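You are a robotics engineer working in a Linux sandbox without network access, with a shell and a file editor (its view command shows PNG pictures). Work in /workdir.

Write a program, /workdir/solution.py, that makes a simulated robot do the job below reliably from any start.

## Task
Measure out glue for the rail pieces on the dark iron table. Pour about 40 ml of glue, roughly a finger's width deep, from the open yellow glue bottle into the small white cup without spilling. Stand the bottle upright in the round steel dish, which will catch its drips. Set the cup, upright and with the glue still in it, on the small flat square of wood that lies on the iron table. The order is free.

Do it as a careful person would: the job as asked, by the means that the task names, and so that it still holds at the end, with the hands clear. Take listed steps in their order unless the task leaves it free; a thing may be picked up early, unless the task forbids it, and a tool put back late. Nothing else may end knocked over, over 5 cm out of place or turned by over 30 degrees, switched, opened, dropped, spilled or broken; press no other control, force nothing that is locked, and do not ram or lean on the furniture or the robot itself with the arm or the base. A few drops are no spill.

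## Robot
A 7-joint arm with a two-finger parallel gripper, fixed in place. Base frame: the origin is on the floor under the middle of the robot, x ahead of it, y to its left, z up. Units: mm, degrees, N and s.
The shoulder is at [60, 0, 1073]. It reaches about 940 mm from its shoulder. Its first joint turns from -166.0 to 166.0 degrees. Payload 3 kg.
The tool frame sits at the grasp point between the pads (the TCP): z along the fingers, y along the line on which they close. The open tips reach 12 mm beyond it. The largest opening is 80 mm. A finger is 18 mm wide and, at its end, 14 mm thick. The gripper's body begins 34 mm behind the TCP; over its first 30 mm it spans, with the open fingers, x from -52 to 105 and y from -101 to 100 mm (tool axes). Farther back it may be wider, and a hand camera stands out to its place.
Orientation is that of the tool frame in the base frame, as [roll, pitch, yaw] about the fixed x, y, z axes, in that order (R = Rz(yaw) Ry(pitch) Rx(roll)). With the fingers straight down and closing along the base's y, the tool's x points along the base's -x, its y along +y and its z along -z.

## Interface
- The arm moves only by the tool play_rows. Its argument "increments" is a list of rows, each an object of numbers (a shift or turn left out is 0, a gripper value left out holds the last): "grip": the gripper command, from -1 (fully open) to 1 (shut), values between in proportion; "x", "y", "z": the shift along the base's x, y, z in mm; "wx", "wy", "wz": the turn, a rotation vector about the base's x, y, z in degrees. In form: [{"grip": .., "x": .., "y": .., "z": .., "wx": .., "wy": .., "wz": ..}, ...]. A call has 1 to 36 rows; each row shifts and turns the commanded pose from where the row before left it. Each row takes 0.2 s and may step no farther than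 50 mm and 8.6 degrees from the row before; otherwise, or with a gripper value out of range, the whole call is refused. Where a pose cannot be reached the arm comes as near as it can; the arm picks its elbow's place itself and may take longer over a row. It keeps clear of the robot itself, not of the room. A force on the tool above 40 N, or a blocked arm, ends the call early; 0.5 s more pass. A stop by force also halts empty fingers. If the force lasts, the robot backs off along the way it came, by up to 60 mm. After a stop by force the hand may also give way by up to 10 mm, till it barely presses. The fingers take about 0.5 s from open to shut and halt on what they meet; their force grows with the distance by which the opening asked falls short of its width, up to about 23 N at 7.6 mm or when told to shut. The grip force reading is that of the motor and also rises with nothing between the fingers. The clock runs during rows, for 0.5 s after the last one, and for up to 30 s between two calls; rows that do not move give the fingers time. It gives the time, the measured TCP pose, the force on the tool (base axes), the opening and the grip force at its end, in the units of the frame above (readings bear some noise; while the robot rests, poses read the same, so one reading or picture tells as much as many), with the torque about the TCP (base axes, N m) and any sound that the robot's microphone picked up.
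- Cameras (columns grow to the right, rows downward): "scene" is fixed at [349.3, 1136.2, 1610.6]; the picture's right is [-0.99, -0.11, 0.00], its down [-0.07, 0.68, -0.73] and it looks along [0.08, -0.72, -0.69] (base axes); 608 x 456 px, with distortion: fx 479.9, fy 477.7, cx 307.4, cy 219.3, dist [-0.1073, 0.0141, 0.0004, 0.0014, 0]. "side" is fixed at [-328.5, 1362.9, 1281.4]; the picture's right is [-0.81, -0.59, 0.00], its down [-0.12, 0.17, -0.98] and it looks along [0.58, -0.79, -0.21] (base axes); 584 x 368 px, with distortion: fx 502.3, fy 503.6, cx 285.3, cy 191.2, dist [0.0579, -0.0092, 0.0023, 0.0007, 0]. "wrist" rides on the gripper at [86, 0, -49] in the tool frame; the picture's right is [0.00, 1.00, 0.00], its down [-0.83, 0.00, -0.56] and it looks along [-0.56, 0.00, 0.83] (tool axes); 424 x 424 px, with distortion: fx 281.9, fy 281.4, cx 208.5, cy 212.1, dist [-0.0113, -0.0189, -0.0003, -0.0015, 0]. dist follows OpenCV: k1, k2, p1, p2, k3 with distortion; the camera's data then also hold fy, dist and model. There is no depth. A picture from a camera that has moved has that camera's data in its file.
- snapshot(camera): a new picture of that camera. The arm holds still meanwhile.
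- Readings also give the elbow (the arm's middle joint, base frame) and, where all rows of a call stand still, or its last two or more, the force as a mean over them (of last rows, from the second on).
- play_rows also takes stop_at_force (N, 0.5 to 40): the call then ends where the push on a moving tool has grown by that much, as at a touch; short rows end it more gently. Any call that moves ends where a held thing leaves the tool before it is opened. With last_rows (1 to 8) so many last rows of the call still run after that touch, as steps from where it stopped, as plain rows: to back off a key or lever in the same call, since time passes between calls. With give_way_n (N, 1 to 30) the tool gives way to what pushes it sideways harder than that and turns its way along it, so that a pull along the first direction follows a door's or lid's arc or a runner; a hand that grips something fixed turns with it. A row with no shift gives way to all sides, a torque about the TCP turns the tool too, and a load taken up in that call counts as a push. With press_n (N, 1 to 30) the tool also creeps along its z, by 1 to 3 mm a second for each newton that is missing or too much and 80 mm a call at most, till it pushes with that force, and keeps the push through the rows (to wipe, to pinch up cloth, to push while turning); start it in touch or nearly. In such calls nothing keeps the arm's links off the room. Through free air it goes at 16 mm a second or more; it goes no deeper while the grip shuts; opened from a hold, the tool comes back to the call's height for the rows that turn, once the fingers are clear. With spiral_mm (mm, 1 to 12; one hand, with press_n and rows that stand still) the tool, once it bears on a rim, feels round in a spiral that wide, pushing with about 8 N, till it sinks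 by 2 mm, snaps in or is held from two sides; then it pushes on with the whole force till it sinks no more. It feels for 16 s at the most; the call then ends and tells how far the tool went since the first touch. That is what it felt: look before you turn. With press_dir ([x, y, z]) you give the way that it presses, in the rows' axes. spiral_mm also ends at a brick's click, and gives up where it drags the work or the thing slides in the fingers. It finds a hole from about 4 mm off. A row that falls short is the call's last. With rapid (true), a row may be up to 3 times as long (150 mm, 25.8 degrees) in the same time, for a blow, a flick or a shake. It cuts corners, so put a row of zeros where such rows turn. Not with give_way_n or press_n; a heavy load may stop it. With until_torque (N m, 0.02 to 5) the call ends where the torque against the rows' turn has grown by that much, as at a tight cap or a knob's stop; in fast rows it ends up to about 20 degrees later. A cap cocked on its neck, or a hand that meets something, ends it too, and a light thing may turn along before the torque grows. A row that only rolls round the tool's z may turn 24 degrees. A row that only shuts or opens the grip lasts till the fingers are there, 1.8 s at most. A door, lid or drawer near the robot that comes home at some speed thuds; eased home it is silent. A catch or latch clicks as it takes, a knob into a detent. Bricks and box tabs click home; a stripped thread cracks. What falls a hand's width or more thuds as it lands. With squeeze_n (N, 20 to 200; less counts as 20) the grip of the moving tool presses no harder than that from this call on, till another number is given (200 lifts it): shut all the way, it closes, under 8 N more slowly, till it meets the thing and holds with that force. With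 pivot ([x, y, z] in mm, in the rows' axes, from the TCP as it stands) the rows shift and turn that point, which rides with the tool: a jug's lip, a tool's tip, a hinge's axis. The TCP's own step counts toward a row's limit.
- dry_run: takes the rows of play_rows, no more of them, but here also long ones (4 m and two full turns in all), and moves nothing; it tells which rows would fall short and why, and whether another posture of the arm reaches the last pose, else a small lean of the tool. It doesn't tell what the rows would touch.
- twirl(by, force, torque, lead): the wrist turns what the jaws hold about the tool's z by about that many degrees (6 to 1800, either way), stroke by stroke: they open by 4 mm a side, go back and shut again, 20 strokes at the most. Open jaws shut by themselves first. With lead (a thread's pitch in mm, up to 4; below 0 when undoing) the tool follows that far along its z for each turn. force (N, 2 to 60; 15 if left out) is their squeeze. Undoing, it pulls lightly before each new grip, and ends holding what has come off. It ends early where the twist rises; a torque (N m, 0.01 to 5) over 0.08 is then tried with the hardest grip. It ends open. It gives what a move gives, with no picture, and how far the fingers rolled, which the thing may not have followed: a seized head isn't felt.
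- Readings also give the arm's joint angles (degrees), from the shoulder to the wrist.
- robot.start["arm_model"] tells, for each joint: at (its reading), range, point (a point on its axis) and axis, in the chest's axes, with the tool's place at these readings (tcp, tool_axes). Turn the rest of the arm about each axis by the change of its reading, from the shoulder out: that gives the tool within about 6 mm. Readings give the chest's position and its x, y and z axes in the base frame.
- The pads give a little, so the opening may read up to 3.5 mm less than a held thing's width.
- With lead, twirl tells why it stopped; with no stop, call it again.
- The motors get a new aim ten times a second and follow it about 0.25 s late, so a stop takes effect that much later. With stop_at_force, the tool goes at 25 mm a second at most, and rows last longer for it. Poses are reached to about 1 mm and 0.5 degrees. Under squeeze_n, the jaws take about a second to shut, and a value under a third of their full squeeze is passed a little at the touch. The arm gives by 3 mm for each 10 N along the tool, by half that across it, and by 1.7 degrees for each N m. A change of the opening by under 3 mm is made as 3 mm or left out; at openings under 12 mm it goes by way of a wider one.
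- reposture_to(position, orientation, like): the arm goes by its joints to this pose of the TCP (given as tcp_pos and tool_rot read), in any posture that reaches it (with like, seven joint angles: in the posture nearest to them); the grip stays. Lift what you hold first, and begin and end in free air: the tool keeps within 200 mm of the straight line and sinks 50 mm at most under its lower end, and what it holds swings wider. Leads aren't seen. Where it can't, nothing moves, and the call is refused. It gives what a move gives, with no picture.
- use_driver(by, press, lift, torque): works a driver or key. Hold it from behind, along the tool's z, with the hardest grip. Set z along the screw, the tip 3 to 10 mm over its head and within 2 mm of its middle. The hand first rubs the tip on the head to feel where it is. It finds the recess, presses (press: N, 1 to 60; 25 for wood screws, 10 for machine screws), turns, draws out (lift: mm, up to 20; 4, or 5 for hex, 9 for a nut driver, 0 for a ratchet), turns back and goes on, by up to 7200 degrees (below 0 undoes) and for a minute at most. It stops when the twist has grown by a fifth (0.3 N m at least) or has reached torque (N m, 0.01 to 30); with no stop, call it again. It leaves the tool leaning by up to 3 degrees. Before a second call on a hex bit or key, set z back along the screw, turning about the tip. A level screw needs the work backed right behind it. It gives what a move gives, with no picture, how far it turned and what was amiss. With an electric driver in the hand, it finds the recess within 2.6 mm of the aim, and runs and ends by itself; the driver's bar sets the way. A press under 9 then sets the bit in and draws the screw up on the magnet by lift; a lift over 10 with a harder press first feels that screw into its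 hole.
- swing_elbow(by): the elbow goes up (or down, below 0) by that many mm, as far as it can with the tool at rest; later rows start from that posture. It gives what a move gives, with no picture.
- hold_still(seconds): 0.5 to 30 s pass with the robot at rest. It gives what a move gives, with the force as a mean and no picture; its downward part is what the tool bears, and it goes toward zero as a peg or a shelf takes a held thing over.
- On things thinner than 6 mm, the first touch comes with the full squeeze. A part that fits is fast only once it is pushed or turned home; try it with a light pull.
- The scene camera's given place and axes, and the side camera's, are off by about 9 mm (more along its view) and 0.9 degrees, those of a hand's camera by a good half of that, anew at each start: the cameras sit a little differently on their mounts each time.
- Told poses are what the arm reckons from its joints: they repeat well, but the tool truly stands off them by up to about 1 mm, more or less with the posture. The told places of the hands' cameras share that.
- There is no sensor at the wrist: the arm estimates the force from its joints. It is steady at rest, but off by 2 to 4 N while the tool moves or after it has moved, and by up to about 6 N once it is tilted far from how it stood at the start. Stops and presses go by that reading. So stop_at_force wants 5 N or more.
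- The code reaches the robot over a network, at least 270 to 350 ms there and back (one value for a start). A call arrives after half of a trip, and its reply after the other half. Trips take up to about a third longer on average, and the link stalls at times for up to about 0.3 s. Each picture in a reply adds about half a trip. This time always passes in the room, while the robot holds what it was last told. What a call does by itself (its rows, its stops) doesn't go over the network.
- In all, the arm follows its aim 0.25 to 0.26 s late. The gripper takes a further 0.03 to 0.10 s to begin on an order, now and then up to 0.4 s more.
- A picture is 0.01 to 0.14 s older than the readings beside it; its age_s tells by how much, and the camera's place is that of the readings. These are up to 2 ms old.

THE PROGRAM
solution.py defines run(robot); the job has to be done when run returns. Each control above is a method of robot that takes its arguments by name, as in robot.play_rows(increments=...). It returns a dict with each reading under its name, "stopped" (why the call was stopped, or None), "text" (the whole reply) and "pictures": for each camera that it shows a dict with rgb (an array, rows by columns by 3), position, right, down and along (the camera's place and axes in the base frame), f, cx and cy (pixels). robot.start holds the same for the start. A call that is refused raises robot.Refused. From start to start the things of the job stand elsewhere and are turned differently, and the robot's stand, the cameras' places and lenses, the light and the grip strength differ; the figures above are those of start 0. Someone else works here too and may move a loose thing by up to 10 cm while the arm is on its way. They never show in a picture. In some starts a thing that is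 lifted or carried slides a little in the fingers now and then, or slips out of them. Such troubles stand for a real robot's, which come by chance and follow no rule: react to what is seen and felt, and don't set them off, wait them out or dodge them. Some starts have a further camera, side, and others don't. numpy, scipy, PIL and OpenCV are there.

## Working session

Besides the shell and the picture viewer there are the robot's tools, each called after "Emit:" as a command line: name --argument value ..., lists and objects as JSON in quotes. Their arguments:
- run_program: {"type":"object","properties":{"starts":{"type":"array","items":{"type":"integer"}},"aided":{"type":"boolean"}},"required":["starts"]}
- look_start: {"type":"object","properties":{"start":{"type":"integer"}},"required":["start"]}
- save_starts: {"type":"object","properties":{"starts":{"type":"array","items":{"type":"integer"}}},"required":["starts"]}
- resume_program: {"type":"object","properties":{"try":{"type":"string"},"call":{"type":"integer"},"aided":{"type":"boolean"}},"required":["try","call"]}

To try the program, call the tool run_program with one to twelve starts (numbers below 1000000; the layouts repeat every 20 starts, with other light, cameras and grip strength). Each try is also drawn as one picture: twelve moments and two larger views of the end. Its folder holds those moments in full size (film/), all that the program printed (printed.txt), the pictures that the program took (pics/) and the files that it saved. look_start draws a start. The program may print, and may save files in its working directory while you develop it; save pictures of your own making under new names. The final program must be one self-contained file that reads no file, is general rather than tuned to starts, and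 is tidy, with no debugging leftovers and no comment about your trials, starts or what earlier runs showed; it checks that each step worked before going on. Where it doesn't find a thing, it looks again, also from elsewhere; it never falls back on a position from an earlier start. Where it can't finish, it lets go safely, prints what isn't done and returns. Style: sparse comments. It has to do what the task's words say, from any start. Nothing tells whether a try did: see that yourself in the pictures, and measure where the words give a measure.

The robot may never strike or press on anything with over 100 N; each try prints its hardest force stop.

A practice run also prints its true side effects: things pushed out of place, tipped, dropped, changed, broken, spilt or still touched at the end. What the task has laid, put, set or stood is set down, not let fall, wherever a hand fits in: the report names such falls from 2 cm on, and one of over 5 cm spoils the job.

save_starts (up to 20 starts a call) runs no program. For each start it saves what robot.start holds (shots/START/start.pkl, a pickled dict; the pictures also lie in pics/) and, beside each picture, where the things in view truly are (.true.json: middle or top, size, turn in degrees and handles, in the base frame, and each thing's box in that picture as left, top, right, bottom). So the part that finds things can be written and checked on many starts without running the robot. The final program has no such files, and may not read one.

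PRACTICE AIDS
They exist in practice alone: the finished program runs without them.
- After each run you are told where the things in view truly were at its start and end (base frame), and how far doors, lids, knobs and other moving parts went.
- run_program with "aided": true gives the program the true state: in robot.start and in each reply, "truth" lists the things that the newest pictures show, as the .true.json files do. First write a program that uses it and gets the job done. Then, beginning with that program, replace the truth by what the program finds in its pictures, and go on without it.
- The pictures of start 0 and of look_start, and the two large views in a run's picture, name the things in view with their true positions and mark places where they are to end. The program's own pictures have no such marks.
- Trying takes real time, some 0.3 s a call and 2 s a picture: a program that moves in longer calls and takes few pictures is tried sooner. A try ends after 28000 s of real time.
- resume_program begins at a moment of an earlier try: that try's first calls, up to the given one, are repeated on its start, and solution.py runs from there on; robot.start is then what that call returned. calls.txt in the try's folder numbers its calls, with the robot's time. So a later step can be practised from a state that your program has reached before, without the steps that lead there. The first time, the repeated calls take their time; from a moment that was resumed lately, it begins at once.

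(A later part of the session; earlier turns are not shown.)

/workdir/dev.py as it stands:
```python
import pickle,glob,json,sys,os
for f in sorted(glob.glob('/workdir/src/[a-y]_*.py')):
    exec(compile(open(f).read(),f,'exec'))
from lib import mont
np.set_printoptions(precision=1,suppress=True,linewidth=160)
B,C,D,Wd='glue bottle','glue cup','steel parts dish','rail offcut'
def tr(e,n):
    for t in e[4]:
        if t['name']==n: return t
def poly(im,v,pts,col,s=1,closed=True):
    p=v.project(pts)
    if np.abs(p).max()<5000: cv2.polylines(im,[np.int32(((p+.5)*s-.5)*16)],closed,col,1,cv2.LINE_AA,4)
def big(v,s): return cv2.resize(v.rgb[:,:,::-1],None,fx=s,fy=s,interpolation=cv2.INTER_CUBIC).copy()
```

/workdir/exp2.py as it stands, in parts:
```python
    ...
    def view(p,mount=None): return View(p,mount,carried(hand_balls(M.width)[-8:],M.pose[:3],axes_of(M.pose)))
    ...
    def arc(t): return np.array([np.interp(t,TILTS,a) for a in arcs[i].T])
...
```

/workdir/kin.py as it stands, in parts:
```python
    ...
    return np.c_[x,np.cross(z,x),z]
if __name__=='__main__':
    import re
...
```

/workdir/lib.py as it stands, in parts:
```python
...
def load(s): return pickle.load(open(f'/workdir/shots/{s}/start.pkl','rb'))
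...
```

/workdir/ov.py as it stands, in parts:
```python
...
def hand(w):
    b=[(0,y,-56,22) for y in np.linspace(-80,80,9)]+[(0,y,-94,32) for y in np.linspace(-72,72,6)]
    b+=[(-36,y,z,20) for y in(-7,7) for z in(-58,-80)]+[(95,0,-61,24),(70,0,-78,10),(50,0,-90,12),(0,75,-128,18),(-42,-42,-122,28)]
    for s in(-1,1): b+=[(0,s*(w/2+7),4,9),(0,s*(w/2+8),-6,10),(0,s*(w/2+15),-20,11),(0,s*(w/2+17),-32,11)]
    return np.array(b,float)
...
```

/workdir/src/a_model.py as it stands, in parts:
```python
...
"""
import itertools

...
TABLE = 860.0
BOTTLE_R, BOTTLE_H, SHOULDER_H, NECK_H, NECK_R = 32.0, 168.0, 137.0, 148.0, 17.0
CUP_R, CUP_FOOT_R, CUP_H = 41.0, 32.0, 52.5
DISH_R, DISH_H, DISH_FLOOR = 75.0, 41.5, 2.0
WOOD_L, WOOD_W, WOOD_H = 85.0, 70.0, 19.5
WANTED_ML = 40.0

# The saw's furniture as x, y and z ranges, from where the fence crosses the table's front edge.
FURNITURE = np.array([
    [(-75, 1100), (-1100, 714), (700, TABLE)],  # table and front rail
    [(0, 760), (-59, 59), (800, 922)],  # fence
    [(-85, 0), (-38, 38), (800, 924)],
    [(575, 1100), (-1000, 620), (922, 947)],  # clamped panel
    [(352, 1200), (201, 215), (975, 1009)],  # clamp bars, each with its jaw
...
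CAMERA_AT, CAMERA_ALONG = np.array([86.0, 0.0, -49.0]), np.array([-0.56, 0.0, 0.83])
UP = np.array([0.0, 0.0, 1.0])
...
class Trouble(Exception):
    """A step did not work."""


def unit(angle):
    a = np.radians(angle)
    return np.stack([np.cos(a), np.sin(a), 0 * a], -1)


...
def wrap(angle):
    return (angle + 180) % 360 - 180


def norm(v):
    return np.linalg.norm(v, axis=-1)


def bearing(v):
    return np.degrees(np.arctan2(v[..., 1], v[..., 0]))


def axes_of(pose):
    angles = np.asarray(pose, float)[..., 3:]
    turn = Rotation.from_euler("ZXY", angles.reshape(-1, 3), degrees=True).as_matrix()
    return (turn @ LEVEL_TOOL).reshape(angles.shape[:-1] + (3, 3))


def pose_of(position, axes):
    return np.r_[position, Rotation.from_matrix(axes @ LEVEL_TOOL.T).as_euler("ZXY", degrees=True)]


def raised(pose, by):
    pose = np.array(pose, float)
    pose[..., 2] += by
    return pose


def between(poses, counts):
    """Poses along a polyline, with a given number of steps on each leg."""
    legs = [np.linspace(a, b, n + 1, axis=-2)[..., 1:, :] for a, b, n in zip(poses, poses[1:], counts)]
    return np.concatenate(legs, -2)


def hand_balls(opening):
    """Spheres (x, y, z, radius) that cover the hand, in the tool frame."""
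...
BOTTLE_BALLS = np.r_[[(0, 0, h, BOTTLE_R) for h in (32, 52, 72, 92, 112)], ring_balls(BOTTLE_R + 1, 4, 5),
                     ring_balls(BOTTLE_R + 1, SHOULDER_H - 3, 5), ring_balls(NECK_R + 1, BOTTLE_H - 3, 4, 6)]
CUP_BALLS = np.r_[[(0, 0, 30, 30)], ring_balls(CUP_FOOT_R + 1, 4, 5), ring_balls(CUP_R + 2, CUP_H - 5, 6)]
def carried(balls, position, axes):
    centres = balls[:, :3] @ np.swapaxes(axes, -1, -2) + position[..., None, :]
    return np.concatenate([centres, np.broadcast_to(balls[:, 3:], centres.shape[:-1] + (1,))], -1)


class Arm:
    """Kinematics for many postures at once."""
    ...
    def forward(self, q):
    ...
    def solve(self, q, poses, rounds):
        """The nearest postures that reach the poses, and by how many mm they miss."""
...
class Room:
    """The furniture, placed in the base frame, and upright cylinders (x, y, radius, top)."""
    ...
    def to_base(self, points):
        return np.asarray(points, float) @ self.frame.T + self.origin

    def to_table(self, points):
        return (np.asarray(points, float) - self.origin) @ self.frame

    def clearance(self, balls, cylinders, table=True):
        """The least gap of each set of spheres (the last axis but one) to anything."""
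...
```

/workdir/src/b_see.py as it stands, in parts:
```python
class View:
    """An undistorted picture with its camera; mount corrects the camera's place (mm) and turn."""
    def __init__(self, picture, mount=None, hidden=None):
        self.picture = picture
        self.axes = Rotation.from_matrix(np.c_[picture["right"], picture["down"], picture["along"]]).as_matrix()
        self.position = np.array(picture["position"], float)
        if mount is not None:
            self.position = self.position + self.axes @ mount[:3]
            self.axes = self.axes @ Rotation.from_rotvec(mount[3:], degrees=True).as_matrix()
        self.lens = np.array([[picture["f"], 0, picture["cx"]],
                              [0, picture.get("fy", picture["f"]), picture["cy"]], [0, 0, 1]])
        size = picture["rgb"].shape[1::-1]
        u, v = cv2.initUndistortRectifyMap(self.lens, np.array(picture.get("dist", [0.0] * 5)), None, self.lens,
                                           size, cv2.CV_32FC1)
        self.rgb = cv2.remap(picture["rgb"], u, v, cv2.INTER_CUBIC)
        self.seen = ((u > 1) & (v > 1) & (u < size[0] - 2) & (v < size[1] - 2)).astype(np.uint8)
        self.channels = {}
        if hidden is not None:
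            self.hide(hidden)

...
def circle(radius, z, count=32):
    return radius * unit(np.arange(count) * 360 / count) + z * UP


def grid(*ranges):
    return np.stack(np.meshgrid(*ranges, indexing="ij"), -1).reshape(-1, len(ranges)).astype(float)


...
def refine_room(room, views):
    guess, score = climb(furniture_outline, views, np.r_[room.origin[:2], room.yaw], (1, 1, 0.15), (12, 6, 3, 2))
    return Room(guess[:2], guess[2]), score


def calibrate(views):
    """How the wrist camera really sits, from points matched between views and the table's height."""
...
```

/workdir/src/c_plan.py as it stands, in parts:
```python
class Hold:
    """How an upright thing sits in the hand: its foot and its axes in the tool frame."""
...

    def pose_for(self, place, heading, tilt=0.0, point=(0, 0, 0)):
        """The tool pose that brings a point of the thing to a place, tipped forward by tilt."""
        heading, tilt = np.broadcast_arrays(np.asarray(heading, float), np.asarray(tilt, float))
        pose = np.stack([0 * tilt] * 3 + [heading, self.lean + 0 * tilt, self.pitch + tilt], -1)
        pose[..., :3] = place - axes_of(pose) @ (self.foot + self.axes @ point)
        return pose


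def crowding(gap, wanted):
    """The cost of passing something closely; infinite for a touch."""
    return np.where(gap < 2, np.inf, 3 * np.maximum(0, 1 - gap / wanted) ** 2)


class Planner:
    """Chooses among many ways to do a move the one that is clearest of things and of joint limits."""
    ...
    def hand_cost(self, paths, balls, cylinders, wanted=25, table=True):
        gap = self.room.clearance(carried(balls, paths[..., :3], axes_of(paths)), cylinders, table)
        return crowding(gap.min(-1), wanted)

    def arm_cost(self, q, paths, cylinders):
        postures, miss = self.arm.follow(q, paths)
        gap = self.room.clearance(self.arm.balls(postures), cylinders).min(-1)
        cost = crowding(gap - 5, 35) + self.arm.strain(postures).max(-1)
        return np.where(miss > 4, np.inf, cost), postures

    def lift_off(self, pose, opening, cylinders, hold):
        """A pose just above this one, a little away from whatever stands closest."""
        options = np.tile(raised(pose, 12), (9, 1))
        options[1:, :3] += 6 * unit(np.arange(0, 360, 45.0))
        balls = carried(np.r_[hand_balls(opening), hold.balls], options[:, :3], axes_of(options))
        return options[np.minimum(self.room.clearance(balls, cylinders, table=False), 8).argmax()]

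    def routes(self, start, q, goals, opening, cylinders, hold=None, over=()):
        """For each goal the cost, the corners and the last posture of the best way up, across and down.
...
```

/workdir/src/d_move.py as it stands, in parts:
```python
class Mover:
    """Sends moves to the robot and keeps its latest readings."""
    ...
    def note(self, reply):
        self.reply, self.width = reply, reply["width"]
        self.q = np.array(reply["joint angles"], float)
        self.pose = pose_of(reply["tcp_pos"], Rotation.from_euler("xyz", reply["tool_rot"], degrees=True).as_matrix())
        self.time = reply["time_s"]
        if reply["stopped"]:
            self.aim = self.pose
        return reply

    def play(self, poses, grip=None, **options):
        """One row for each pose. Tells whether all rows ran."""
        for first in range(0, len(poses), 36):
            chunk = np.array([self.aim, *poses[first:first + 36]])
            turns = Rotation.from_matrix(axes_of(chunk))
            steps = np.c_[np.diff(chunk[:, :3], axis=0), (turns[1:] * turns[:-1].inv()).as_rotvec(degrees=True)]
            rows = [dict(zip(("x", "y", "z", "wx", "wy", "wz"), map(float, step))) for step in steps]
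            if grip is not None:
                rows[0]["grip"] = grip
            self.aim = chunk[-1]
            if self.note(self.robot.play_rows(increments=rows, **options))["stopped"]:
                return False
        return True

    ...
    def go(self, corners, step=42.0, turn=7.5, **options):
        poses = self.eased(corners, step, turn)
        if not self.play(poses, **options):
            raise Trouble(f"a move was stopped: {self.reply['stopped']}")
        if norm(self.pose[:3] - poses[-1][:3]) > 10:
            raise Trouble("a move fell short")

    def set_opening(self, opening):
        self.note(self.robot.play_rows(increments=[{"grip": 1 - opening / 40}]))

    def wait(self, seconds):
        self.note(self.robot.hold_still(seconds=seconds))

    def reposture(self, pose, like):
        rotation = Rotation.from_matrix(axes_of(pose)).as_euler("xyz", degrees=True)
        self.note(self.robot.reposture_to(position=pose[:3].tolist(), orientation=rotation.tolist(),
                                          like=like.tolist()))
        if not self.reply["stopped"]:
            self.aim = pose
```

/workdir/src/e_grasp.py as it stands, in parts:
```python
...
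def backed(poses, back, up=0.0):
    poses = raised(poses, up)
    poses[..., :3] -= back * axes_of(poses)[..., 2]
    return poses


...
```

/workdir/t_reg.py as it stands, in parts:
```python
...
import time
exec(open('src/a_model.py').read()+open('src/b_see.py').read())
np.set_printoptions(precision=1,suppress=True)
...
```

```bash
cd /workdir && python3 - <<'E'
import re
p='src/a_model.py';s=open(p).read()
s=s.replace("""BOTTLE_R, BOTTLE_H, SHOULDER_H, NECK_H, NECK_R = 32.0, 168.0, 137.0, 148.0, 17.0
CUP_R, CUP_FOOT_R, CUP_H = 41.0, 32.0, 52.5
DISH_R, DISH_H, DISH_FLOOR = 75.0, 41.5, 2.0
""","""BOTTLE_R, BOTTLE_H, SHOULDER_H, NECK_H, NECK_R = 32.0, 168.0, 137.0, 148.0, 16.0
CUP_R, CUP_FOOT_R, CUP_H, CUP_FLOOR, CUP_WALL = 41.1, 31.4, 52.5, 2.5, 1.0
DISH_R, DISH_H, DISH_FLOOR = 75.0, 41.5, 14.0
JAR_R, JAR_H = 36.0, 86.0
""")
open(p,'w').write(s)
E
cat > t_bind.py <<'E'
from dev import *
import re
room=Room((0,0),0)
def gaps(paths,balls,cyl):
    b=carried(balls,paths[...,:3],axes_of(paths))
    return np.array([room.clearance(b[...,[k],:],cyl).min(-1) for k in range(len(balls))]).T
hb=hand_balls(80)
for xy in ((443,119),(520,100),(464,94),(436,-91),(359,104),(500,130)):
    bottle=np.array([*xy,TABLE]);print(xy)
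    for pitch in (14,22):
      o=[]
      for h in (90,95,100,105,110):
        hs=np.arange(-70,71,2.5)
        G=np.array([[*(bottle-3*unit(a)+h*UP),a,0,pitch] for a in hs]);pre=backed(G,80,30)
        g=gaps(np.concatenate([G[:,None],between([G,pre],[5])],1),hb,[]);i=g.min(1).argmax()
        o.append(f'h{h}: {hs[i]:.0f} gap {g[i].min():.0f} {hb[g[i].argmin(),:3].round().astype(int).tolist()}')
      print('  ',pitch,*o,sep=' | ')
E
python3 t_bind.py
```

```text
(443, 119)
   | 14 | h90: 20 gap 7 [-35, 7, -80] | h95: 22 gap 7 [-35, 7, -80] | h100: 25 gap 8 [-35, 7, -80] | h105: 25 gap 12 [0, -80, -56] | h110: 28 gap 16 [0, -80, -56]
   | 22 | h90: 25 gap 10 [-35, 7, -58] | h95: 28 gap 11 [-35, 7, -58] | h100: 28 gap 14 [0, -80, -56] | h105: 30 gap 17 [-35, 7, -58] | h110: 32 gap 21 [-35, 7, -58]
(520, 100)
   | 14 | h90: 8 gap 6 [-35, 7, -80] | h95: 8 gap 8 [0, -80, -56] | h100: 10 gap 9 [-35, 7, -58] | h105: 12 gap 10 [-35, 7, -58] | h110: 12 gap 13 [0, -80, -56]
   | 22 | h90: 10 gap 8 [-35, 7, -58] | h95: 10 gap 10 [0, -80, -56] | h100: 12 gap 13 [0, -80, -56] | h105: 15 gap 16 [0, -80, -56] | h110: 18 gap 19 [0, -80, -56]
(464, 94)
   | 14 | h90: 2 gap 6 [-35, 7, -58] | h95: 2 gap 7 [0, -72, -94] | h100: 5 gap 9 [-35, 7, -58] | h105: 5 gap 10 [0, -80, -56] | h110: 8 gap 13 [0, -80, -56]
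   | 22 | h90: 5 gap 8 [-35, 7, -58] | h95: 5 gap 10 [0, -80, -56] | h100: 8 gap 13 [0, -80, -56] | h105: 10 gap 16 [0, -80, -56] | h110: 12 gap 19 [0, -80, -56]
(436, -91)
   | 14 | h90: 25 gap 18 [0, -47, 4] | h95: 25 gap 23 [0, -47, 4] | h100: 28 gap 28 [0, -47, 4] | h105: 28 gap 33 [0, -47, 4] | h110: 30 gap 38 [0, -47, 4]
   | 22 | h90: 55 gap 18 [0, -47, 4] | h95: 52 gap 23 [0, -47, 4] | h100: 50 gap 28 [0, -47, 4] | h105: 20 gap 33 [0, -47, 4] | h110: 22 gap 38 [0, -47, 4]
(359, 104)
   | 14 | h90: -8 gap 18 [0, 47, 4] | h95: -5 gap 23 [0, 47, 4] | h100: -2 gap 25 [-35, 7, -58] | h105: -2 gap 27 [0, -80, -56] | h110: 0 gap 27 [-35, 7, -58]
   | 22 | h90: -5 gap 18 [0, 47, 4] | h95: -2 gap 23 [0, 47, 4] | h100: 0 gap 27 [-35, 7, -58] | h105: 0 gap 29 [0, -80, -56] | h110: 2 gap 31 [-35, 7, -58]
(500, 130)
   | 14 | h90: 28 gap 7 [0, -80, -56] | h95: 30 gap 7 [-35, 7, -80] | h100: 32 gap 9 [-35, 7, -80] | h105: 32 gap 12 [0, -80, -56] | h110: 35 gap 16 [-35, 7, -80]
   | 22 | h90: 32 gap 10 [-35, 7, -80] | h95: 35 gap 13 [-35, 7, -80] | h100: 38 gap 16 [-35, 7, -58] | h105: 38 gap 19 [0, -80, -56] | h110: 40 gap 23 [-35, 7, -58]
```

```bash
cd /workdir && cat > src/e_grasp.py <<'E'


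GRIP_PITCH, GRIP_BACK, GRIP_HEIGHT = 14.0, 3.0, 100.0
CUP_OPENING, FULL_OPENING = 40.0, 80.0
LIP = np.array([NECK_R, 0, BOTTLE_H])
TILTS = np.arange(0.0, 96.0, 5.0)


def backed(poses, back, up=0.0):
    poses = raised(poses, up)
    poses[..., :3] -= back * axes_of(poses)[..., 2]
    return poses


def approaches(entries, poses):
    return np.linspace(entries, poses, 6, axis=1)


def cup_grips(cup):
    """Approaches that end pinching the cup's wall, one finger inside, and how little each is liked."""
    depth, taper = 11.0, np.degrees(np.arctan2(CUP_R - CUP_FOOT_R, CUP_H))
    radius = CUP_R - 2.5 - depth * np.tan(np.radians(taper))
    grips = np.array([[*(cup + radius * unit(heading + 90 * side) + (CUP_H - depth) * UP),
                       heading, -side * 0.8 * taper, pitch]
                      for heading, side, pitch in grid(np.arange(0, 360, 10), (-1, 1), (85, 70, 55))])
    return approaches(backed(grips, 70), grips), (85 - grips[:, 5]) / 60


def bottle_grips(bottle, ahead):
    """Approaches that end with the palm at the bottle's side, where it keeps the bottle from swinging."""
    turn, higher, steep = grid(np.arange(-90, 91, 3), (0, 5, 10), (0, 1)).T
    grips = np.c_[bottle - GRIP_BACK * unit(ahead + turn) + (GRIP_HEIGHT + higher)[:, None] * UP,
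                  ahead + turn, 0 * turn, GRIP_PITCH + 0 * turn]
    entries = np.where(steep[:, None], backed(grips, 65, 70), backed(grips, 80, 30))
    return approaches(entries, grips), higher / 10 + 0.3 * steep


def camera_poses(target, distances, headings, pitches):
    """Tool poses from which the wrist camera looks straight at a point."""
    distance, heading, pitch = grid(distances, headings, pitches).T
    poses = np.c_[np.zeros((len(pitch), 3)), heading, 0 * pitch, pitch]
    poses[:, :3] = target - np.einsum("nij,nj->ni", axes_of(poses), CAMERA_AT + distance[:, None] * CAMERA_ALONG)
    return poses


def pour_arcs(room, hold, cup, headings, cylinders):
    """For each heading the tool poses at TILTS and the lip's heights, as low over the cup as is safe."""
    lips = cup + CUP_H * UP - np.interp(TILTS, (0, 45), (75, 6))[:, None] * unit(headings)[:, None]
    arcs = hold.pose_for(lips, headings[:, None], TILTS, LIP)
    balls = np.r_[hold.balls, hand_balls(2 * BOTTLE_R)]
    heights = np.full(arcs.shape[:2], 250.0)
    for height in range(244, 30, -6):
        trial = raised(arcs, height)
        gap = room.clearance(carried(balls, trial[..., :3], axes_of(trial)), cylinders)
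        heights[(gap > np.interp(TILTS, (0, 30, 45, 60), (24, 36, 36, 17))) & (heights < height + 11)] = height
    heights = np.maximum.accumulate(heights[:, ::-1], 1)[:, ::-1]
    return raised(arcs, heights), heights


def on_arc(arc, tilts):
    return np.stack([np.interp(tilts, TILTS, column) for column in arc.T], -1)
E
cat > src/g_job.py <<'E'


class Job:
    SAFE_HEIGHT = 1210.0

    def __init__(self, robot):
        self.move, self.arm = Mover(robot), Arm(robot.start)
        self.eyes = Eyes(robot, self.move, self.arm)
        self.planner = self.held = self.hold = self.taken_from = None
        self.tilt, self.arc, self.poured = 0.0, None, 0.0

    def obstacles(self, *left_out):
        return self.eyes.cylinders(self.held, *left_out)

    def reach(self, ways, cost, opening, target=None, wanted=25):
        """Takes the empty hand to the start of the best of these approaches and returns that approach."""
        move, planner, things = self.move, self.planner, self.obstacles()
        cost = cost + planner.hand_cost(ways, hand_balls(opening), self.obstacles(target), wanted)
        best = [i for i in np.argsort(cost)[:40] if np.isfinite(cost[i])]
        if not best:
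            raise Blocked(f"there is no room for the hand at the {target}")
        ways, cost, wide = ways[best], cost[best], max(opening, move.width)
        direct, corners, q = planner.routes(move.pose, move.q, ways[:, 0], wide, things)
        direct += cost + planner.arm_cost(q, ways, things)[0]
        if direct.min() > cost.min() + 1:
            tops = ways[:, 0].copy()
            tops[:, 2] = np.maximum(tops[:, 2], self.SAFE_HEIGHT)
            rise = raised(move.pose, max(0, self.SAFE_HEIGHT - move.pose[2]))
            ways_up, way_up, q = planner.routes(move.pose, move.q, np.array([rise, backed(rise, 60)]), wide, things)
            other, postures = planner.repostures(q[ways_up.argmin()], tops, ways, wide, things)
            other += cost + ways_up.min() + 0.7
            if other.min() < direct.min():
                i = other.argmin()
                move.go(way_up[ways_up.argmin()], opening=opening)
                move.reposture(tops[i], postures[i])
                move.go(ways[i, 0])
                return ways[i]
        if not np.isfinite(direct.min()):
            raise Blocked(f"there is no clear way to the {target or 'next viewpoint'}")
        move.go(corners[direct.argmin()], opening=opening)
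        return ways[direct.argmin()]

    def view_from(self, poses, cost=0.0):
        """Goes to the best of these viewpoints, if any can be reached."""
        try:
            self.reach(poses[:, None], cost, FULL_OPENING, wanted=60)
        except Blocked:
            return False
        return True

    def view_table(self, stations):
        """Wrist pictures of the table, each station being a point on it and a heading, in its frame."""
        room, views = self.planner.room, []
        for x, y, heading in stations:
            poses = camera_poses(room.to_base([x, y, TABLE]), (450, 390), room.yaw + heading + np.array([0, -25, 25]),
                                 (68, 80))
            if self.view_from(poses, np.abs(poses[:, 3] - poses[0, 3]) / 80 + norm(poses - poses[0]) / 500):
                views.append(self.eyes.wrist())
        return views

    def survey(self):
        move, eyes, views = self.move, self.eyes, []
        ahead = bearing(eyes.scene_middle() - self.arm.shoulder)
        side = np.sign(wrap(bearing(move.pose - np.r_[self.arm.shoulder, 0, 0, 0]) - ahead)) or 1
        for turn in side * np.array([22, -22, -60, 60]):
            move.go([*(self.arm.shoulder + 400 * unit(ahead + turn))[:2], 1290, 180 + ahead + 0.3 * turn, 0, 92])
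            views.append(eyes.wrist())
            if len(views) > 1 and eyes.find_room(views):
                break
        else:
            raise Trouble("the iron table was not found")
        self.planner = Planner(self.arm, eyes.room)
        eyes.study(views + self.view_table(((270, 200, 135), (300, 150, 195), (300, 20, 250))))
        self.planner = Planner(self.arm, eyes.room)

    def locate(self):
        """Looks from further places for whatever is missing."""
        stations = ((150, 300, 180), (420, 120, 150), (420, -100, 220), (300, 450, 130), (150, 0, 240))
        for station in stations:
            if self.eyes.missing():
                self.eyes.seek(self.view_table([station]))
        if self.eyes.missing():
            raise Trouble("could not find the " + " or the ".join(self.eyes.missing()))

    def settled(self, name):
        """Looks again and tells whether that thing, and all else, still stands where it was."""
        shifts = self.eyes.review(name, self.held, self.hold)
        if self.eyes.missing():
            raise Trouble("lost sight of the " + " and the ".join(self.eyes.missing()))
        return shifts.get(name, 0) < 6 and max(shifts.values(), default=0) < 15

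    def take(self, name):
        move, at = self.move, self.eyes.at
        for _ in range(5):
            place = at[name]
            if name == "cup":
                way = self.reach(*cup_grips(place), CUP_OPENING, name)
            else:
                way = self.reach(*bottle_grips(place, bearing(place - self.arm.shoulder)), FULL_OPENING, name, 16)
            if self.settled(name):
                break
        else:
            raise Trouble(f"the {name} does not stay in one place")
        way[:, :3] += at[name] - place
        move.go(way[[0, -1]], 18)
        move.set_opening(0)
        if not THINGS[name].gripped(move.width):
            move.set_opening(THINGS[name].opening)
            move.go(way[0], 18)
            raise Trouble(f"missed the {name}")
        self.held, self.hold, self.taken_from = name, Hold(move.pose, at[name], THINGS[name].balls), at[name]
        move.go(self.planner.lift_off(move.pose, move.width, self.obstacles(), self.hold), 12)
        self.check_hold()

    def check_hold(self):
        if not THINGS[self.held].gripped(self.move.width):
            raise Trouble(f"the {self.held} left the fingers")
        if self.held == "bottle":
            self.eyes.update_hold(self.hold)

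    def carry(self, corners):
        self.move.go(corners[:2], 18, 5)
        self.move.go(corners[[1, 1, 2, 3, 4]], 25, 5.5)
        self.check_hold()

    def hover(self, place, support, headings):
        """Brings the held thing over a place, in a way that leaves room to set it down and withdraw."""
        move, planner, hold = self.move, self.planner, self.hold
        downs = hold.pose_for(place, headings)
        overs = raised(downs, 50)
        paths = np.concatenate([approaches(overs, downs), between([downs, *self.withdrawal(downs)], (1, 3))], 1)
        things = self.obstacles(support)
        cost, corners, q = planner.routes(move.pose, move.q, overs, move.width, things, hold,
                                          self.eyes.cylinders(*set(THINGS) - {support}))
        cost += planner.hand_cost(paths, hand_balls(THINGS[self.held].opening), self.obstacles(), 16)
        cost += planner.arm_cost(q, paths, self.obstacles())[0]
        if not np.isfinite(cost.min()):
            raise Blocked(f"there is no clear way for the {self.held} to the {support or 'table'}")
        self.carry(corners[cost.argmin()])
        return headings[cost.argmin()]

    def withdrawal(self, poses):
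        if self.held == "cup":
            return [backed(poses, 30), backed(poses, 70)]
        return [backed(poses, 16), backed(poses, 28, 85)]

    def set_down(self, place, heading):
        """Lowers the held thing until it stands, and lets go."""
        move = self.move
        down = self.hold.pose_for(place, heading)
        move.go(raised(down, 50), 18, 4)
        move.go(raised(down, 32), 18)
        for force in (6, 9, 13):
            touched = not move.play(np.linspace(move.aim, raised(down, -7), int(move.aim[2] - down[2]) // 3 + 4)[1:],
                                    stop_at_force=force)
            if not THINGS[self.held].gripped(move.width) or not touched or move.pose[2] < down[2] + 4:
                break
        if move.pose[2] > down[2] + 17 or not touched and move.pose[2] < down[2] - 6:
            move.go(raised(down, 50), 18)
            raise Trouble(f"the {self.held} did not come to stand where it should")
        self.eyes.at[self.held] = place
        self.let_go()

    def let_go(self):
        self.move.set_opening(THINGS[self.held].opening)
        corners, self.held, self.hold = self.withdrawal(self.move.aim), None, None
        self.move.go(corners, 18)

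    def put(self, name, support):
        if self.held != name:
            self.take(name)
        for _ in range(4):
            heading = self.hover(self.eyes.seat(support), support, self.move.pose[3] + np.arange(-180, 180, 12.0))
            if self.settled(support):
                return self.set_down(self.eyes.seat(support), heading)
        raise Trouble(f"the {support} does not stay in one place")

    def plan_pour(self):
        move, planner, things = self.move, self.planner, self.obstacles()
        arcs, heights = pour_arcs(planner.room, self.hold, self.eyes.at["cup"], np.arange(0, 360, 12.0), things)
        cost, corners, q = planner.routes(move.pose, move.q, arcs[:, 0], move.width, things, self.hold)
        cost += planner.arm_cost(q, arcs, things)[0] + np.where(heights[:, -5] < 130, heights[:, -5] / 25, np.inf)
        if not np.isfinite(cost.min()):
            raise Blocked("there is no room to pour")
        return corners[cost.argmin()], arcs[cost.argmin()]

    def aim_pour(self):
        self.arc = pour_arcs(self.planner.room, self.hold, self.eyes.at["cup"], self.arc[:1, 3],
                             self.obstacles())[0][0]

    def tip_to(self, tilt, rate=4.0):
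        """Tips the bottle along the arc, by about rate degrees a row."""
        count = int(max(abs(tilt - self.tilt) / rate, norm(on_arc(self.arc, self.tilt) - self.move.aim) / 6, 0.5) + 1)
        poses = on_arc(self.arc, np.linspace(self.tilt, tilt, count + 1))
        offset = self.move.aim - poses[0]
        offset[3] = wrap(offset[3])
        poses += offset * np.linspace(1, 0, count + 1)[:, None]
        done = self.move.play(poses[1:])
        self.tilt = tilt if done else self.move.pose[5] - self.hold.pitch
        if not done:
            raise Trouble(f"tipping was stopped: {self.move.reply['stopped']}")

    def gauge(self):
        """Measures the glue in the cup and keeps the bottle's lip aimed at the cup."""
        lip = self.hold.point(LIP)
        volume, shift = self.eyes.gauge(self.hold)
        if shift > 3 or norm(self.hold.point(LIP) - lip) > 3:
            self.aim_pour()
        return volume

    def pour(self):
        if self.held != "bottle":
            self.take("bottle")
        for _ in range(4):
            corners, self.arc = self.plan_pour()
            self.carry(corners)
            if self.settled("cup"):
                break
        else:
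            raise Trouble("the cup does not stay in one place")
        self.tip_to(DRY_TILT)
        self.poured = self.gauge()
        first = DRY_TILT
        for _ in range(4):
            if self.poured > WANTED_ML - 4:
                break
            self.tip_to(first, 3)
            first = self.trickle() - 4
            self.tip_to(DRY_TILT)
            self.move.wait(3)
            self.poured = self.gauge()
        self.tip_to(0)

    def trickle(self):
        """Tips the bottle further, slowly, until enough glue is on its way. Returns the last tilt."""
        log = [(self.move.time, self.poured)]
        for _ in range(90):
            volume = self.gauge()
            log.append((self.move.time, volume))
            times, volumes = np.array(log[-4:]).T
            flow = max(0.0, np.polyfit(times, volumes, 1)[0]) if len(log) > 2 else 0.0
            if volume + AFTER_FLOW * flow >= WANTED_ML:
                return self.tilt
            step = 1.5 if volume < 1 else 0.7 * (flow < 1.6)
            if self.tilt + step > TILTS[-1] and flow < 0.2:
                break
            self.tip_to(min(self.tilt + step, TILTS[-1]))
        raise Trouble("no glue comes")

    def inspect(self, name, distance):
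        """Looks at a thing from close by."""
        thing = THINGS[name]
        poses = camera_poses(self.eyes.at[name] + thing.height / 2 * UP, (distance, distance + 60),
                             self.move.pose[3] + np.arange(-90, 91, 30), (GRIP_PITCH + 22, 60))
        self.view_from(poses)
        self.settled(name)

    def undone(self):
        """What is still to do, in the order in which it is done."""
        eyes = self.eyes
        checks = (("the cup is not on the wood", self.held != "cup" and eyes.stands_on("cup", "wood")),
                  (f"the cup holds {self.poured:.0f} ml of glue", self.poured > WANTED_ML - 6),
                  ("the bottle is not in the dish", self.held != "bottle" and eyes.stands_on("bottle", "dish")))
        return [text for text, done in checks if not done]

    def step(self):
        """Does the next part of the job. Tells whether all is done and has been seen to hold."""
        eyes = self.eyes
        self.locate()
        if self.held == "cup" or not eyes.stands_on("cup", "wood"):
            if self.held == "bottle":
                self.put("bottle", "dish")
            try:
                self.put("cup", "wood")
            except Blocked:
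                if self.held or eyes.stands_on("bottle", "dish"):
                    raise
                self.put("bottle", "dish")
            else:
                self.settled("cup")
        elif self.poured <= WANTED_ML - 6:
            self.pour()
        elif self.held or not eyes.stands_on("bottle", "dish"):
            self.put("bottle", "dish")
        else:
            self.inspect("bottle", 300)
            self.inspect("cup", 210)
            self.poured = eyes.gauge()[0]
            return not self.undone()
        return False

    def recover(self, trouble):
        """Rights the bottle and, unless the next step can go on with what is held, frees the hand."""
        move = self.move
        if self.held and not THINGS[self.held].gripped(move.width):
            self.tilt, dropped = 0.0, self.held
            self.let_go()
            self.eyes.lose(dropped)
        elif self.held:
            if self.tilt > 1:
                self.tip_to(0)
            if isinstance(trouble, Blocked) or self.eyes.missing():
                self.put_aside()
        else:
            move.go(backed(move.pose, 15, 10), 12)

    def put_aside(self):
        """Sets the held thing down where it came from, or the bottle in the dish."""
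        if self.held == "bottle" and "dish" in self.eyes.at:
            try:
                return self.put("bottle", "dish")
            except Blocked:
                pass
        headings = self.move.pose[3] + np.arange(-180, 180, 4.0)
        self.set_down(self.taken_from, self.hover(self.taken_from, None, headings))

    def work(self):
        self.survey()
        troubles = 0
        for _ in range(30):
            try:
                if self.step():
                    return
            except Trouble as trouble:
                print(f"Trouble: {trouble}")
                troubles += 1
                if troubles > 8:
                    raise
                self.recover(trouble)
E
python3 - <<'E'
p='/workdir/src/a_model.py';s=open(p).read()
s=s.replace('''    """A step did not work."""
''','''    """A step did not work."""


class Blocked(Trouble):
    """No safe move was found."""
''').replace("WANTED_ML = 40.0\n","""WANTED_ML = 40.0
DRY_TILT = 50.0  # even a full bottle does not run at this tilt
AFTER_FLOW = 1.5  # seconds of flow that still arrive once the bottle is being tipped back
""")
open(p,'w').write(s)
p='/workdir/src/c_plan.py';s=open(p).read()
s=s.replace('''    def pose_for(self''','''    def point(self, point):
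        return self.foot + self.axes @ point

    def pose_for(self''').replace("(self.foot + self.axes @ point)\n        return pose","self.point(point)\n        return pose")
s+='''
    def repostures(self, q, tops, ways, opening, cylinders):
        """For each approach the cost and the joint angles of the best posture to take up above it."""
        seeds = np.array([[-0.6 * side * elbow, 30, side * elbow, 100, side * roll, bend, side * 50]
                          for side in (-1, 1) for elbow in (-45, 0, 45) for roll, bend in ((120, 40), (20, 100))], float)
        index = np.repeat(np.arange(len(ways)), len(seeds))
        seeds = np.tile(seeds, (len(ways), 1))
        seeds[:, 0] += bearing(ways[index, -1] - np.r_[self.arm.shoulder, 0, 0, 0])
        descents = np.linspace(ways[:, 0], tops, 7, axis=1)
        paths = np.concatenate([ways[:, ::-1], descents], 1)[index]
        cost, postures = self.arm_cost(self.arm.solve(seeds, paths[:, 0], 30)[0], paths, cylinders)
        cost += self.hand_cost(descents, hand_balls(opening), cylinders, 16)[index] / 3
        swings = np.linspace(q, postures[:, -1], 14, axis=1)
        balls = np.concatenate([carried(hand_balls(opening), *self.arm.forward(swings)[:2]), self.arm.balls(swings)], -2)
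        cost += crowding(self.room.clearance(balls, cylinders).min(-1), 60) + norm(postures[:, -1] - q) / 800
        pick = cost.reshape(len(ways), -1).argmin(1) + np.searchsorted(index, np.arange(len(ways)))
        return cost[pick], postures[pick, -1]
'''
open(p,'w').write(s)
p='/workdir/src/d_move.py';s=open(p).read()
s=s.replace("def play(self, poses, grip=None, **options):","def play(self, poses, opening=None, **options):").replace("""            if grip is not None:
                rows[0]["grip"] = grip
""","""            if opening is not None:
                rows[0]["grip"] = 1 - opening / 40
""")
open(p,'w').write(s)
E
cat > src/f_eyes.py <<'E'


class Thing(NamedTuple):
    radius: float
    height: float
    balls: np.ndarray = None
    opening: float = 0.0
    widths: tuple = ()

    def gripped(self, width):
        return self.widths[0] < width < self.widths[1]


THINGS = {
    "bottle": Thing(BOTTLE_R, BOTTLE_H, BOTTLE_BALLS, FULL_OPENING, (55, 68)),
    "cup": Thing(CUP_R, CUP_H, CUP_BALLS, CUP_OPENING, (1.5, 9)),
    "dish": Thing(DISH_R, DISH_H),
    "wood": Thing(50.0, WOOD_H),
    "jar": Thing(JAR_R, JAR_H),
}


class Eyes:
    """Takes pictures and keeps track of where the things stand."""

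    def __init__(self, robot, move, arm):
        self.robot, self.move, self.arm = robot, move, arm
        self.room = self.mount = None
        self.at = {}
        self.first = [View(robot.start["pictures"]["scene"]), self.wrist(robot.start["pictures"]["wrist"])]

    def wrist(self, picture=None):
        picture = picture or self.robot.snapshot(camera="wrist")["pictures"]["wrist"]
        pose = self.move.pose
        return View(picture, self.mount, carried(hand_balls(self.move.width)[-8:], pose[:3], axes_of(pose)))

    def scene_middle(self):
        scene = self.first[0]
        return scene.position + scene.axes[:, 2] * (TABLE - scene.position[2]) / scene.axes[2, 2]

    def find_room(self, views):
        self.room, score = find_room(self.first + views)
        return score > 0.25

    def cylinders(self, *left_out):
        if self.mount is None:
            return [(0, 0, 3000, TABLE + BOTTLE_H + 20)]
        return [(x, y, THINGS[name].radius + 1, z + THINGS[name].height)
                for name, (x, y, z) in self.at.items() if name not in left_out]

    def missing(self):
        return [name for name in ("bottle", "cup", "dish", "wood") if name not in self.at]

    def seat(self, support):
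        return self.at[support] + {"wood": WOOD_H, "dish": DISH_FLOOR}[support] * UP

    def stands_on(self, name, support):
        if name not in self.at or support not in self.at:
            return False
        offset = self.at[name] - self.seat(support)
        return abs(offset[2]) < 5 and norm(offset) < {"wood": 12, "dish": 28}[support]

    def lose(self, name):
        self.at.pop(name, None)

    def study(self, views):
        self.mount = calibrate(views)
        views = [View(view.picture, self.mount, view.hidden) for view in views]
        self.room = refine_room(self.room, views)[0]
        self.seek(views)
E
sed -i 's/^import itertools$/import itertools\nfrom typing import NamedTuple/' src/a_model.py
python3 - <<'E'
p='/workdir/src/b_see.py';s=open(p).read()
s=s.replace("        self.picture = picture\n","        self.picture, self.hidden = picture, hidden\n")
open(p,'w').write(s)
E
cat > fake.py <<'E'
from dev import *
from lib import load
import time,traceback
LAY=pickle.load(open('lay.pkl','rb'))
NM={'bottle':B,'cup':C,'dish':D,'wood':Wd}
def layout(s,rng=None):
    o,yaw,T=LAY[s]
    if abs(yaw+45)<5:o,yaw=(372,-80),-45
    elif abs(yaw)<5 and o[0]<340:o,yaw=(320,256),0
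    room=Room(o,yaw);at={n:np.r_[T[k]['centre'][:2],TABLE] for n,k in NM.items()};at['jar']=room.to_base([460,319,TABLE])
    def ok(n,p,m=0):
        r=THINGS[n].radius*(.75 if n=='wood' else 1);l=room.to_table(p)
        if l[0]<r*.8: return False
        for box in FURNITURE[1:]:
            if box[2,0]<TABLE+THINGS[n].height and norm(np.maximum(0,np.maximum(box[:2,0]-l[:2],l[:2]-box[:2,1])))<r+m: return False
        return all(norm(p-q)>r+THINGS[k].radius*(.75 if k=='wood' else 1)+m for k,q in at.items() if k!=n)
    for n in NM:
        for d in np.arange(0,40,2):
            c=[p for p in at[n]+d*unit(np.arange(0,360,30.)) if ok(n,p,1)]
            if c: at[n]=c[0];break
    if rng is not None:
        n=rng.choice(list(NM))
        for _ in range(200):
            p=at[n]+rng.uniform(40,100)*unit(rng.uniform(0,360))
            if ok(n,p,5): at[n]=p;break
        print('  moved',n,room.to_table(at[n])[:2],end=' ')
    return room,at
class Fake:
    class Refused(Exception):pass
    def __init__(s,d):
        s.start=d;s.arm=Arm(d);s.q=np.array(d['joint angles'],float);s.t=0;s.w=80;s.job=None
        p,R=s.arm.forward(s.q)[:2];s.p,s.R=np.array(d['tcp_pos']),Rotation.from_euler('xyz',d['tool_rot'],degrees=True).as_matrix();s.floor=None
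    def reply(s,stop=None):
        p,R=s.arm.forward(s.q)[:2]
        return {'stopped':stop,'width':s.w,'joint angles':s.q,'tcp_pos':p,'tool_rot':Rotation.from_matrix(R).as_euler('xyz',degrees=True),'time_s':s.t}
    def play_rows(s,increments,stop_at_force=None):
        assert 1<=len(increments)<=36
        for k,r in enumerate(increments):
            d=np.array([r.get(k,0) for k in 'xyz']);w=np.array([r.get('w'+k,0) for k in 'xyz']);assert norm(d)<50 and norm(w)<8.6,(d,w)
            if 'grip' in r: s.w=(1-r['grip'])*40 or (4 if s.w<50 else 62)
            s.p=s.p+d;s.R=Rotation.from_rotvec(w,degrees=True).as_matrix()@s.R;s.t+=.2
            s.q=s.arm.solve(s.q[None],pose_of(s.p,s.R)[None],4)[0][0]
            if stop_at_force and k==len(increments)-3: return s.reply('touch')
        s.t+=.85
        return s.reply()
    def hold_still(s,seconds): s.t+=seconds;return s.reply()
    def reposture_to(s,position,orientation,like):
        s.p=np.array(position);s.R=Rotation.from_euler('xyz',orientation,degrees=True).as_matrix();s.q=np.array(like);s.t+=4;print('R',end='');return s.reply()
class FE(Eyes):
    def wrist(s,p=None): return None
    def find_room(s,v): s.room=s.T[0];return True
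    def study(s,v): s.mount=np.zeros(6);s.at.update(s.T[1]);s.vol=0;print('v',len(v),end=' ')
    def review(s,*a): return {}
    def update_hold(s,h): pass
    def gauge(s,hold=None):
        if hold and s.move.pose[5]-hold.pitch>80: s.vol+=4
        return s.vol,0
import dev
dev.Eyes=FE
def trial(s,rng=None):
    print(s,end=' ');FE.T=layout(s,rng);r=Fake(load(s));j=Job(r);t=time.time()
    for n in ('take','pour','put'):
        def w(f,n=n):
            def g(*a): print(n[:2]+''.join(x[0] for x in a),end=' ');return f(*a)
            return g
        setattr(j,n,w(getattr(j,n)))
    try: j.work();print(j.undone(),end='')
    except Trouble as e: print('GAVE UP',e,end='')
    print(f' t={r.t:.0f} cpu={time.time()-t:.0f}',flush=True);return j
if __name__=='__main__':
    for s in eval(sys.argv[1]): trial(s%20,np.random.default_rng(s) if s>=20 else None)
E
export OMP_NUM_THREADS=1 OPENBLAS_NUM_THREADS=1; (timeout 560 python3 fake.py 'range(0,10)' > f1.txt 2>&1 & timeout 560 python3 fake.py 'range(10,20)' > f2.txt 2>&1; wait); cat f1.txt f2.txt | cut -c1-200 | uniq | head -60
```

```text
0 v 5 pucw tac po tab Rpubd [] t=128 cpu=2
1 v 5 pucw tac Traceback (most recent call last):
  File "/workdir/fake.py", line 71, in <module>
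    for s in eval(sys.argv[1]): trial(s%20,np.random.default_rng(s) if s>=20 else None)
                                ~~~~~^^^^^^^^^^^^^^^^^^^^^^^^^^^^^^^^^^^^^^^^^^^^^^^^^^
  File "/workdir/fake.py", line 67, in trial
    try: j.work();print(j.undone(),end='')
         ~~~~~~^^
  File "/workdir/src/g_job.py", line 322, in work
    if self.step():
       ~~~~~~~~~^^
  File "/workdir/src/g_job.py", line 274, in step
    self.put("cup", "wood")
    ~~~~~~~~^^^^^^^^^^^^^^^
  File "/workdir/fake.py", line 64, in g
    def g(*a): print(n[:2]+''.join(x[0] for x in a),end=' ');return f(*a)
                                                                    ~^^^^
  File "/workdir/src/g_job.py", line 175, in put
    return self.set_down(self.eyes.seat(support), heading)
           ~~~~~~~~~~~~~^^^^^^^^^^^^^^^^^^^^^^^^^^^^^^^^^^
  File "/workdir/src/g_job.py", line 154, in set_down
    touched = not move.play(np.linspace(move.aim, raised(down, -7), int(move.aim[2] - down[2]) // 3 + 4)[1:],
                  ~~~~~~~~~^^^^^^^^^^^^^^^^^^^^^^^^^^^^^^^^^^^^^^^^^^^^^^^^^^^^^^^^^^^^^^^^^^^^^^^^^^^^^^^^^^
                            stop_at_force=force)
                            ^^^^^^^^^^^^^^^^^^^^
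  File "/workdir/src/d_move.py", line 30, in play
    if self.note(self.robot.play_rows(increments=rows, **options))["stopped"]:
                 ~~~~~~~~~~~~~~~~~~~~^^^^^^^^^^^^^^^^^^^^^^^^^^^^
  File "/workdir/fake.py", line 39, in play_rows
    d=np.array([r.get(k,0) for k in 'xyz']);w=np.array([r.get('w'+k,0) for k in 'xyz']);assert norm(d)<50 and norm(w)<8.6,(d,w)
                                                                                               ^^^^^^^^^^^^^^^^^^^^^^^^^^
AssertionError: (array([ 0.,  0., -3.]), array([ -0. ,  -0. , -27.7]))
10 v 5 pucw tac po tab pubd Traceback (most recent call last):
  File "/workdir/fake.py", line 71, in <module>
    for s in eval(sys.argv[1]): trial(s%20,np.random.default_rng(s) if s>=20 else None)
                                ~~~~~^^^^^^^^^^^^^^^^^^^^^^^^^^^^^^^^^^^^^^^^^^^^^^^^^^
  File "/workdir/fake.py", line 67, in trial
    try: j.work();print(j.undone(),end='')
         ~~~~~~^^
  File "/workdir/src/g_job.py", line 322, in work
    if self.step():
       ~~~~~~~~~^^
  File "/workdir/src/g_job.py", line 284, in step
    self.put("bottle", "dish")
    ~~~~~~~~^^^^^^^^^^^^^^^^^^
  File "/workdir/fake.py", line 64, in g
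    def g(*a): print(n[:2]+''.join(x[0] for x in a),end=' ');return f(*a)
                                                                    ~^^^^
  File "/workdir/src/g_job.py", line 175, in put
    return self.set_down(self.eyes.seat(support), heading)
           ~~~~~~~~~~~~~^^^^^^^^^^^^^^^^^^^^^^^^^^^^^^^^^^
  File "/workdir/src/g_job.py", line 154, in set_down
    touched = not move.play(np.linspace(move.aim, raised(down, -7), int(move.aim[2] - down[2]) // 3 + 4)[1:],
                  ~~~~~~~~~^^^^^^^^^^^^^^^^^^^^^^^^^^^^^^^^^^^^^^^^^^^^^^^^^^^^^^^^^^^^^^^^^^^^^^^^^^^^^^^^^^
                            stop_at_force=force)
                            ^^^^^^^^^^^^^^^^^^^^
  File "/workdir/src/d_move.py", line 30, in play
    if self.note(self.robot.play_rows(increments=rows, **options))["stopped"]:
                 ~~~~~~~~~~~~~~~~~~~~^^^^^^^^^^^^^^^^^^^^^^^^^^^^
  File "/workdir/fake.py", line 39, in play_rows
```

```bash
cd /workdir && python3 - <<'E'
p='/workdir/src/g_job.py';s=open(p).read()
s=s.replace("""            touched = not move.play(np.linspace(move.aim, raised(down, -7), int(move.aim[2] - down[2]) // 3 + 4)[1:],
                                    stop_at_force=force)
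""","""            drops = np.arange(2, max(move.aim[2] - down[2] + 8, 3), 2)
            touched = not move.play([raised(move.aim, -drop) for drop in drops], stop_at_force=force)
""")
open(p,'w').write(s)
E
cat > ft.sh <<'E'
export OMP_NUM_THREADS=1 OPENBLAS_NUM_THREADS=1
(timeout 560 python3 fake.py "range($1,$2,2)" > f1.txt 2>&1 & timeout 560 python3 fake.py "range($1+1,$2,2)" > f2.txt 2>&1; wait)
cat f1.txt f2.txt | tr -d '\n' | sed 's/cpu=[0-9]*/&\n/g' | cut -c1-${3:-230}
E
bash ft.sh 0 20
```

```text
0 v 5 pucw tac po tab Rpubd [] t=131 cpu=22
 v 5 pucw tac po tab pubd [] t=129 cpu=24
 v 5 pucw tac po tab pubd [] t=144 cpu=36
 v 5 pucw tac po tab pubd [] t=145 cpu=28
 v 5 pucw tac po tab pubd [] t=129 cpu=210
 v 5 pucw tac po tab pubd [] t=141 cpu=212
 v 5 pucw tac pubd tab pucw tac Rpo tab Trouble: a move fell shortpo tab Rpubd [] t=171 cpu=414
 v 5 pucw tac po tab pubd [] t=132 cpu=216
 v 5 pucw tac po tab pubd [] t=142 cpu=218
 v 5 pucw tac po tab pubd [] t=130 cpu=21
 v 5 pucw tac po tab Rpubd [] t=129 cpu=23
 v 5 pucw tac po tab pubd [] t=142 cpu=25
 v 5 pucw tac pubd tab Rpucw tac Trouble: there is no room for the hand at the cuppucw tac Trouble: there is no room for the hand at the cuppucw tac Trouble: there is no room for the hand at the cuppucw tac Trouble: there is no ro
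 v 5 pucw tac po tab pubd [] t=133 cpu=29
 v 5 pucw tac po tab Rpubd [] t=137 cpu=311
 v 5 pucw tac po tab pubd [] t=151 cpu=213
 v 5 pucw tac po tab pubd [] t=143 cpu=215
 v 5 pucw tac po tab pubd [] t=138 cpu=217
 v 5 pucw tac po tab pubd [] t=143 cpu=219
 v 5 pucw tac po tab pubd [] t=142 cpu=2
```

```bash
cd /workdir && python3 - <<'E'
p='/workdir/src/e_grasp.py';s=open(p).read()
s=s.replace("(-1, 1), (85, 70, 55))])\n    return approaches(backed(grips, 70), grips), (85 - grips[:, 5]) / 60",
"(-1, 1), (85, 70, 55, 42))])\n    return approaches(out_of_cup(grips), grips), (85 - grips[:, 5]) / 60")
s=s.replace('''def cup_grips(cup):''','''def out_of_cup(grips):
    return backed(grips, 40, 30)


def cup_grips(cup):''')
open(p,'w').write(s)
p='/workdir/src/g_job.py';s=open(p).read()
s=s.replace("return [backed(poses, 30), backed(poses, 70)]","return [(poses + out_of_cup(poses)) / 2, out_of_cup(poses)]")
open(p,'w').write(s)
p='/workdir/fake.py';s=open(p).read()
s=s.replace("    try: j.work()","""    rec=j.recover
    def rc(t):
        if 'short' in str(t): print([f.name for f in traceback.extract_tb(t.__traceback__) if f.name not in 'g step work go'],j.move.q,j.move.pose-j.move.aim)
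        rec(t)
    j.recover=rc
    try: j.work()""").replace("cpu={time.time()-t:.0f}'","cpu={time.time()-t:.0f};'")
open(p,'w').write(s)
E
sed -i 's/cpu=\[0-9\]\*/cpu=[0-9]*;/' ft.sh
python3 - <<'E'
from dev import *
ways,c=cup_grips(np.zeros(3))
zs=np.linspace(3,52.5,12);wall=np.concatenate([circle(np.interp(z,[0,52.5],[31,40.6]),z,120) for z in zs])
for w in ways[:8]:
    b=carried(hand_balls(40),w[:,:3],axes_of(w));g=(norm(b[:,:,None,:3]-wall)-b[:,:,None,3]).min((0,2))
    print(w[-1,3:],g.min().round(1),hand_balls(40)[g.argmin()])
E
python3 fake.py '[5,12]'
```

```text
[ 0.   8.4 85. ] 14.8 [ 0. 27.  4.  9.]
[ 0.   8.4 70. ] 14.8 [ 0. 27.  4.  9.]
[ 0.   8.4 55. ] 14.5 [-35.  -7. -58.  20.]
[ 0.   8.4 42. ] 7.7 [  0. -20. -56.  22.]
[ 0.  -8.4 85. ] 14.8 [  0. -27.   4.   9.]
[ 0.  -8.4 70. ] 14.8 [  0. -27.   4.   9.]
[ 0.  -8.4 55. ] 14.5 [-35.   7. -58.  20.]
[ 0.  -8.4 42. ] 7.7 [  0.  20. -56.  22.]
5 v 5 pucw tac po tab pubd [] t=130 cpu=3;
12 v 5 pucw tac pubd tab pucw tac Rpo tab pubd [] t=159 cpu=3;
```

```bash
cd /workdir && bash ft.sh 20 180 400 > f.txt; grep -c '\[\] t' f.txt; grep -E 'Trouble|GAVE|Error' f.txt | sed -E 's/(pucw tac Trouble: there is no room for the hand at the cup)+/NOCUP/; s/(po tab Trouble: there is no room for the hand at the bottle)+/NOBOT/' | cut -c1-260
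```

```text
156
14   moved cup [419.4 212.1] v 5 pucw tac pubd tab NOCUPp
6   moved dish [298.4 323.6] v 5 pucw tac po tab pubd Trouble: there is no clear way for the bottle to the dishpubd GAVE UP there is no clear way for the bottle to the table t=125 cpu=5;
12   moved dish [167. 341.] v 5 pucw tac pubd tab pucw tac Trouble: there is no clear way to the cuppucw tac po tab pubd [] t=160 cpu=4;
12   moved cup [405.9 225.6] v 5 pucw tac pubd tab NOCUPp
14   moved cup [436.5 136. ] v 5 pucw tac pubd tab pucw tac Trouble: there is no clear way to the cuppucw tac Trouble: there is no clear way to the cuppucw tac Trouble: there is no clear way to the cuppucw tac Trouble: there is no clear way to the cuppucw tac 
```

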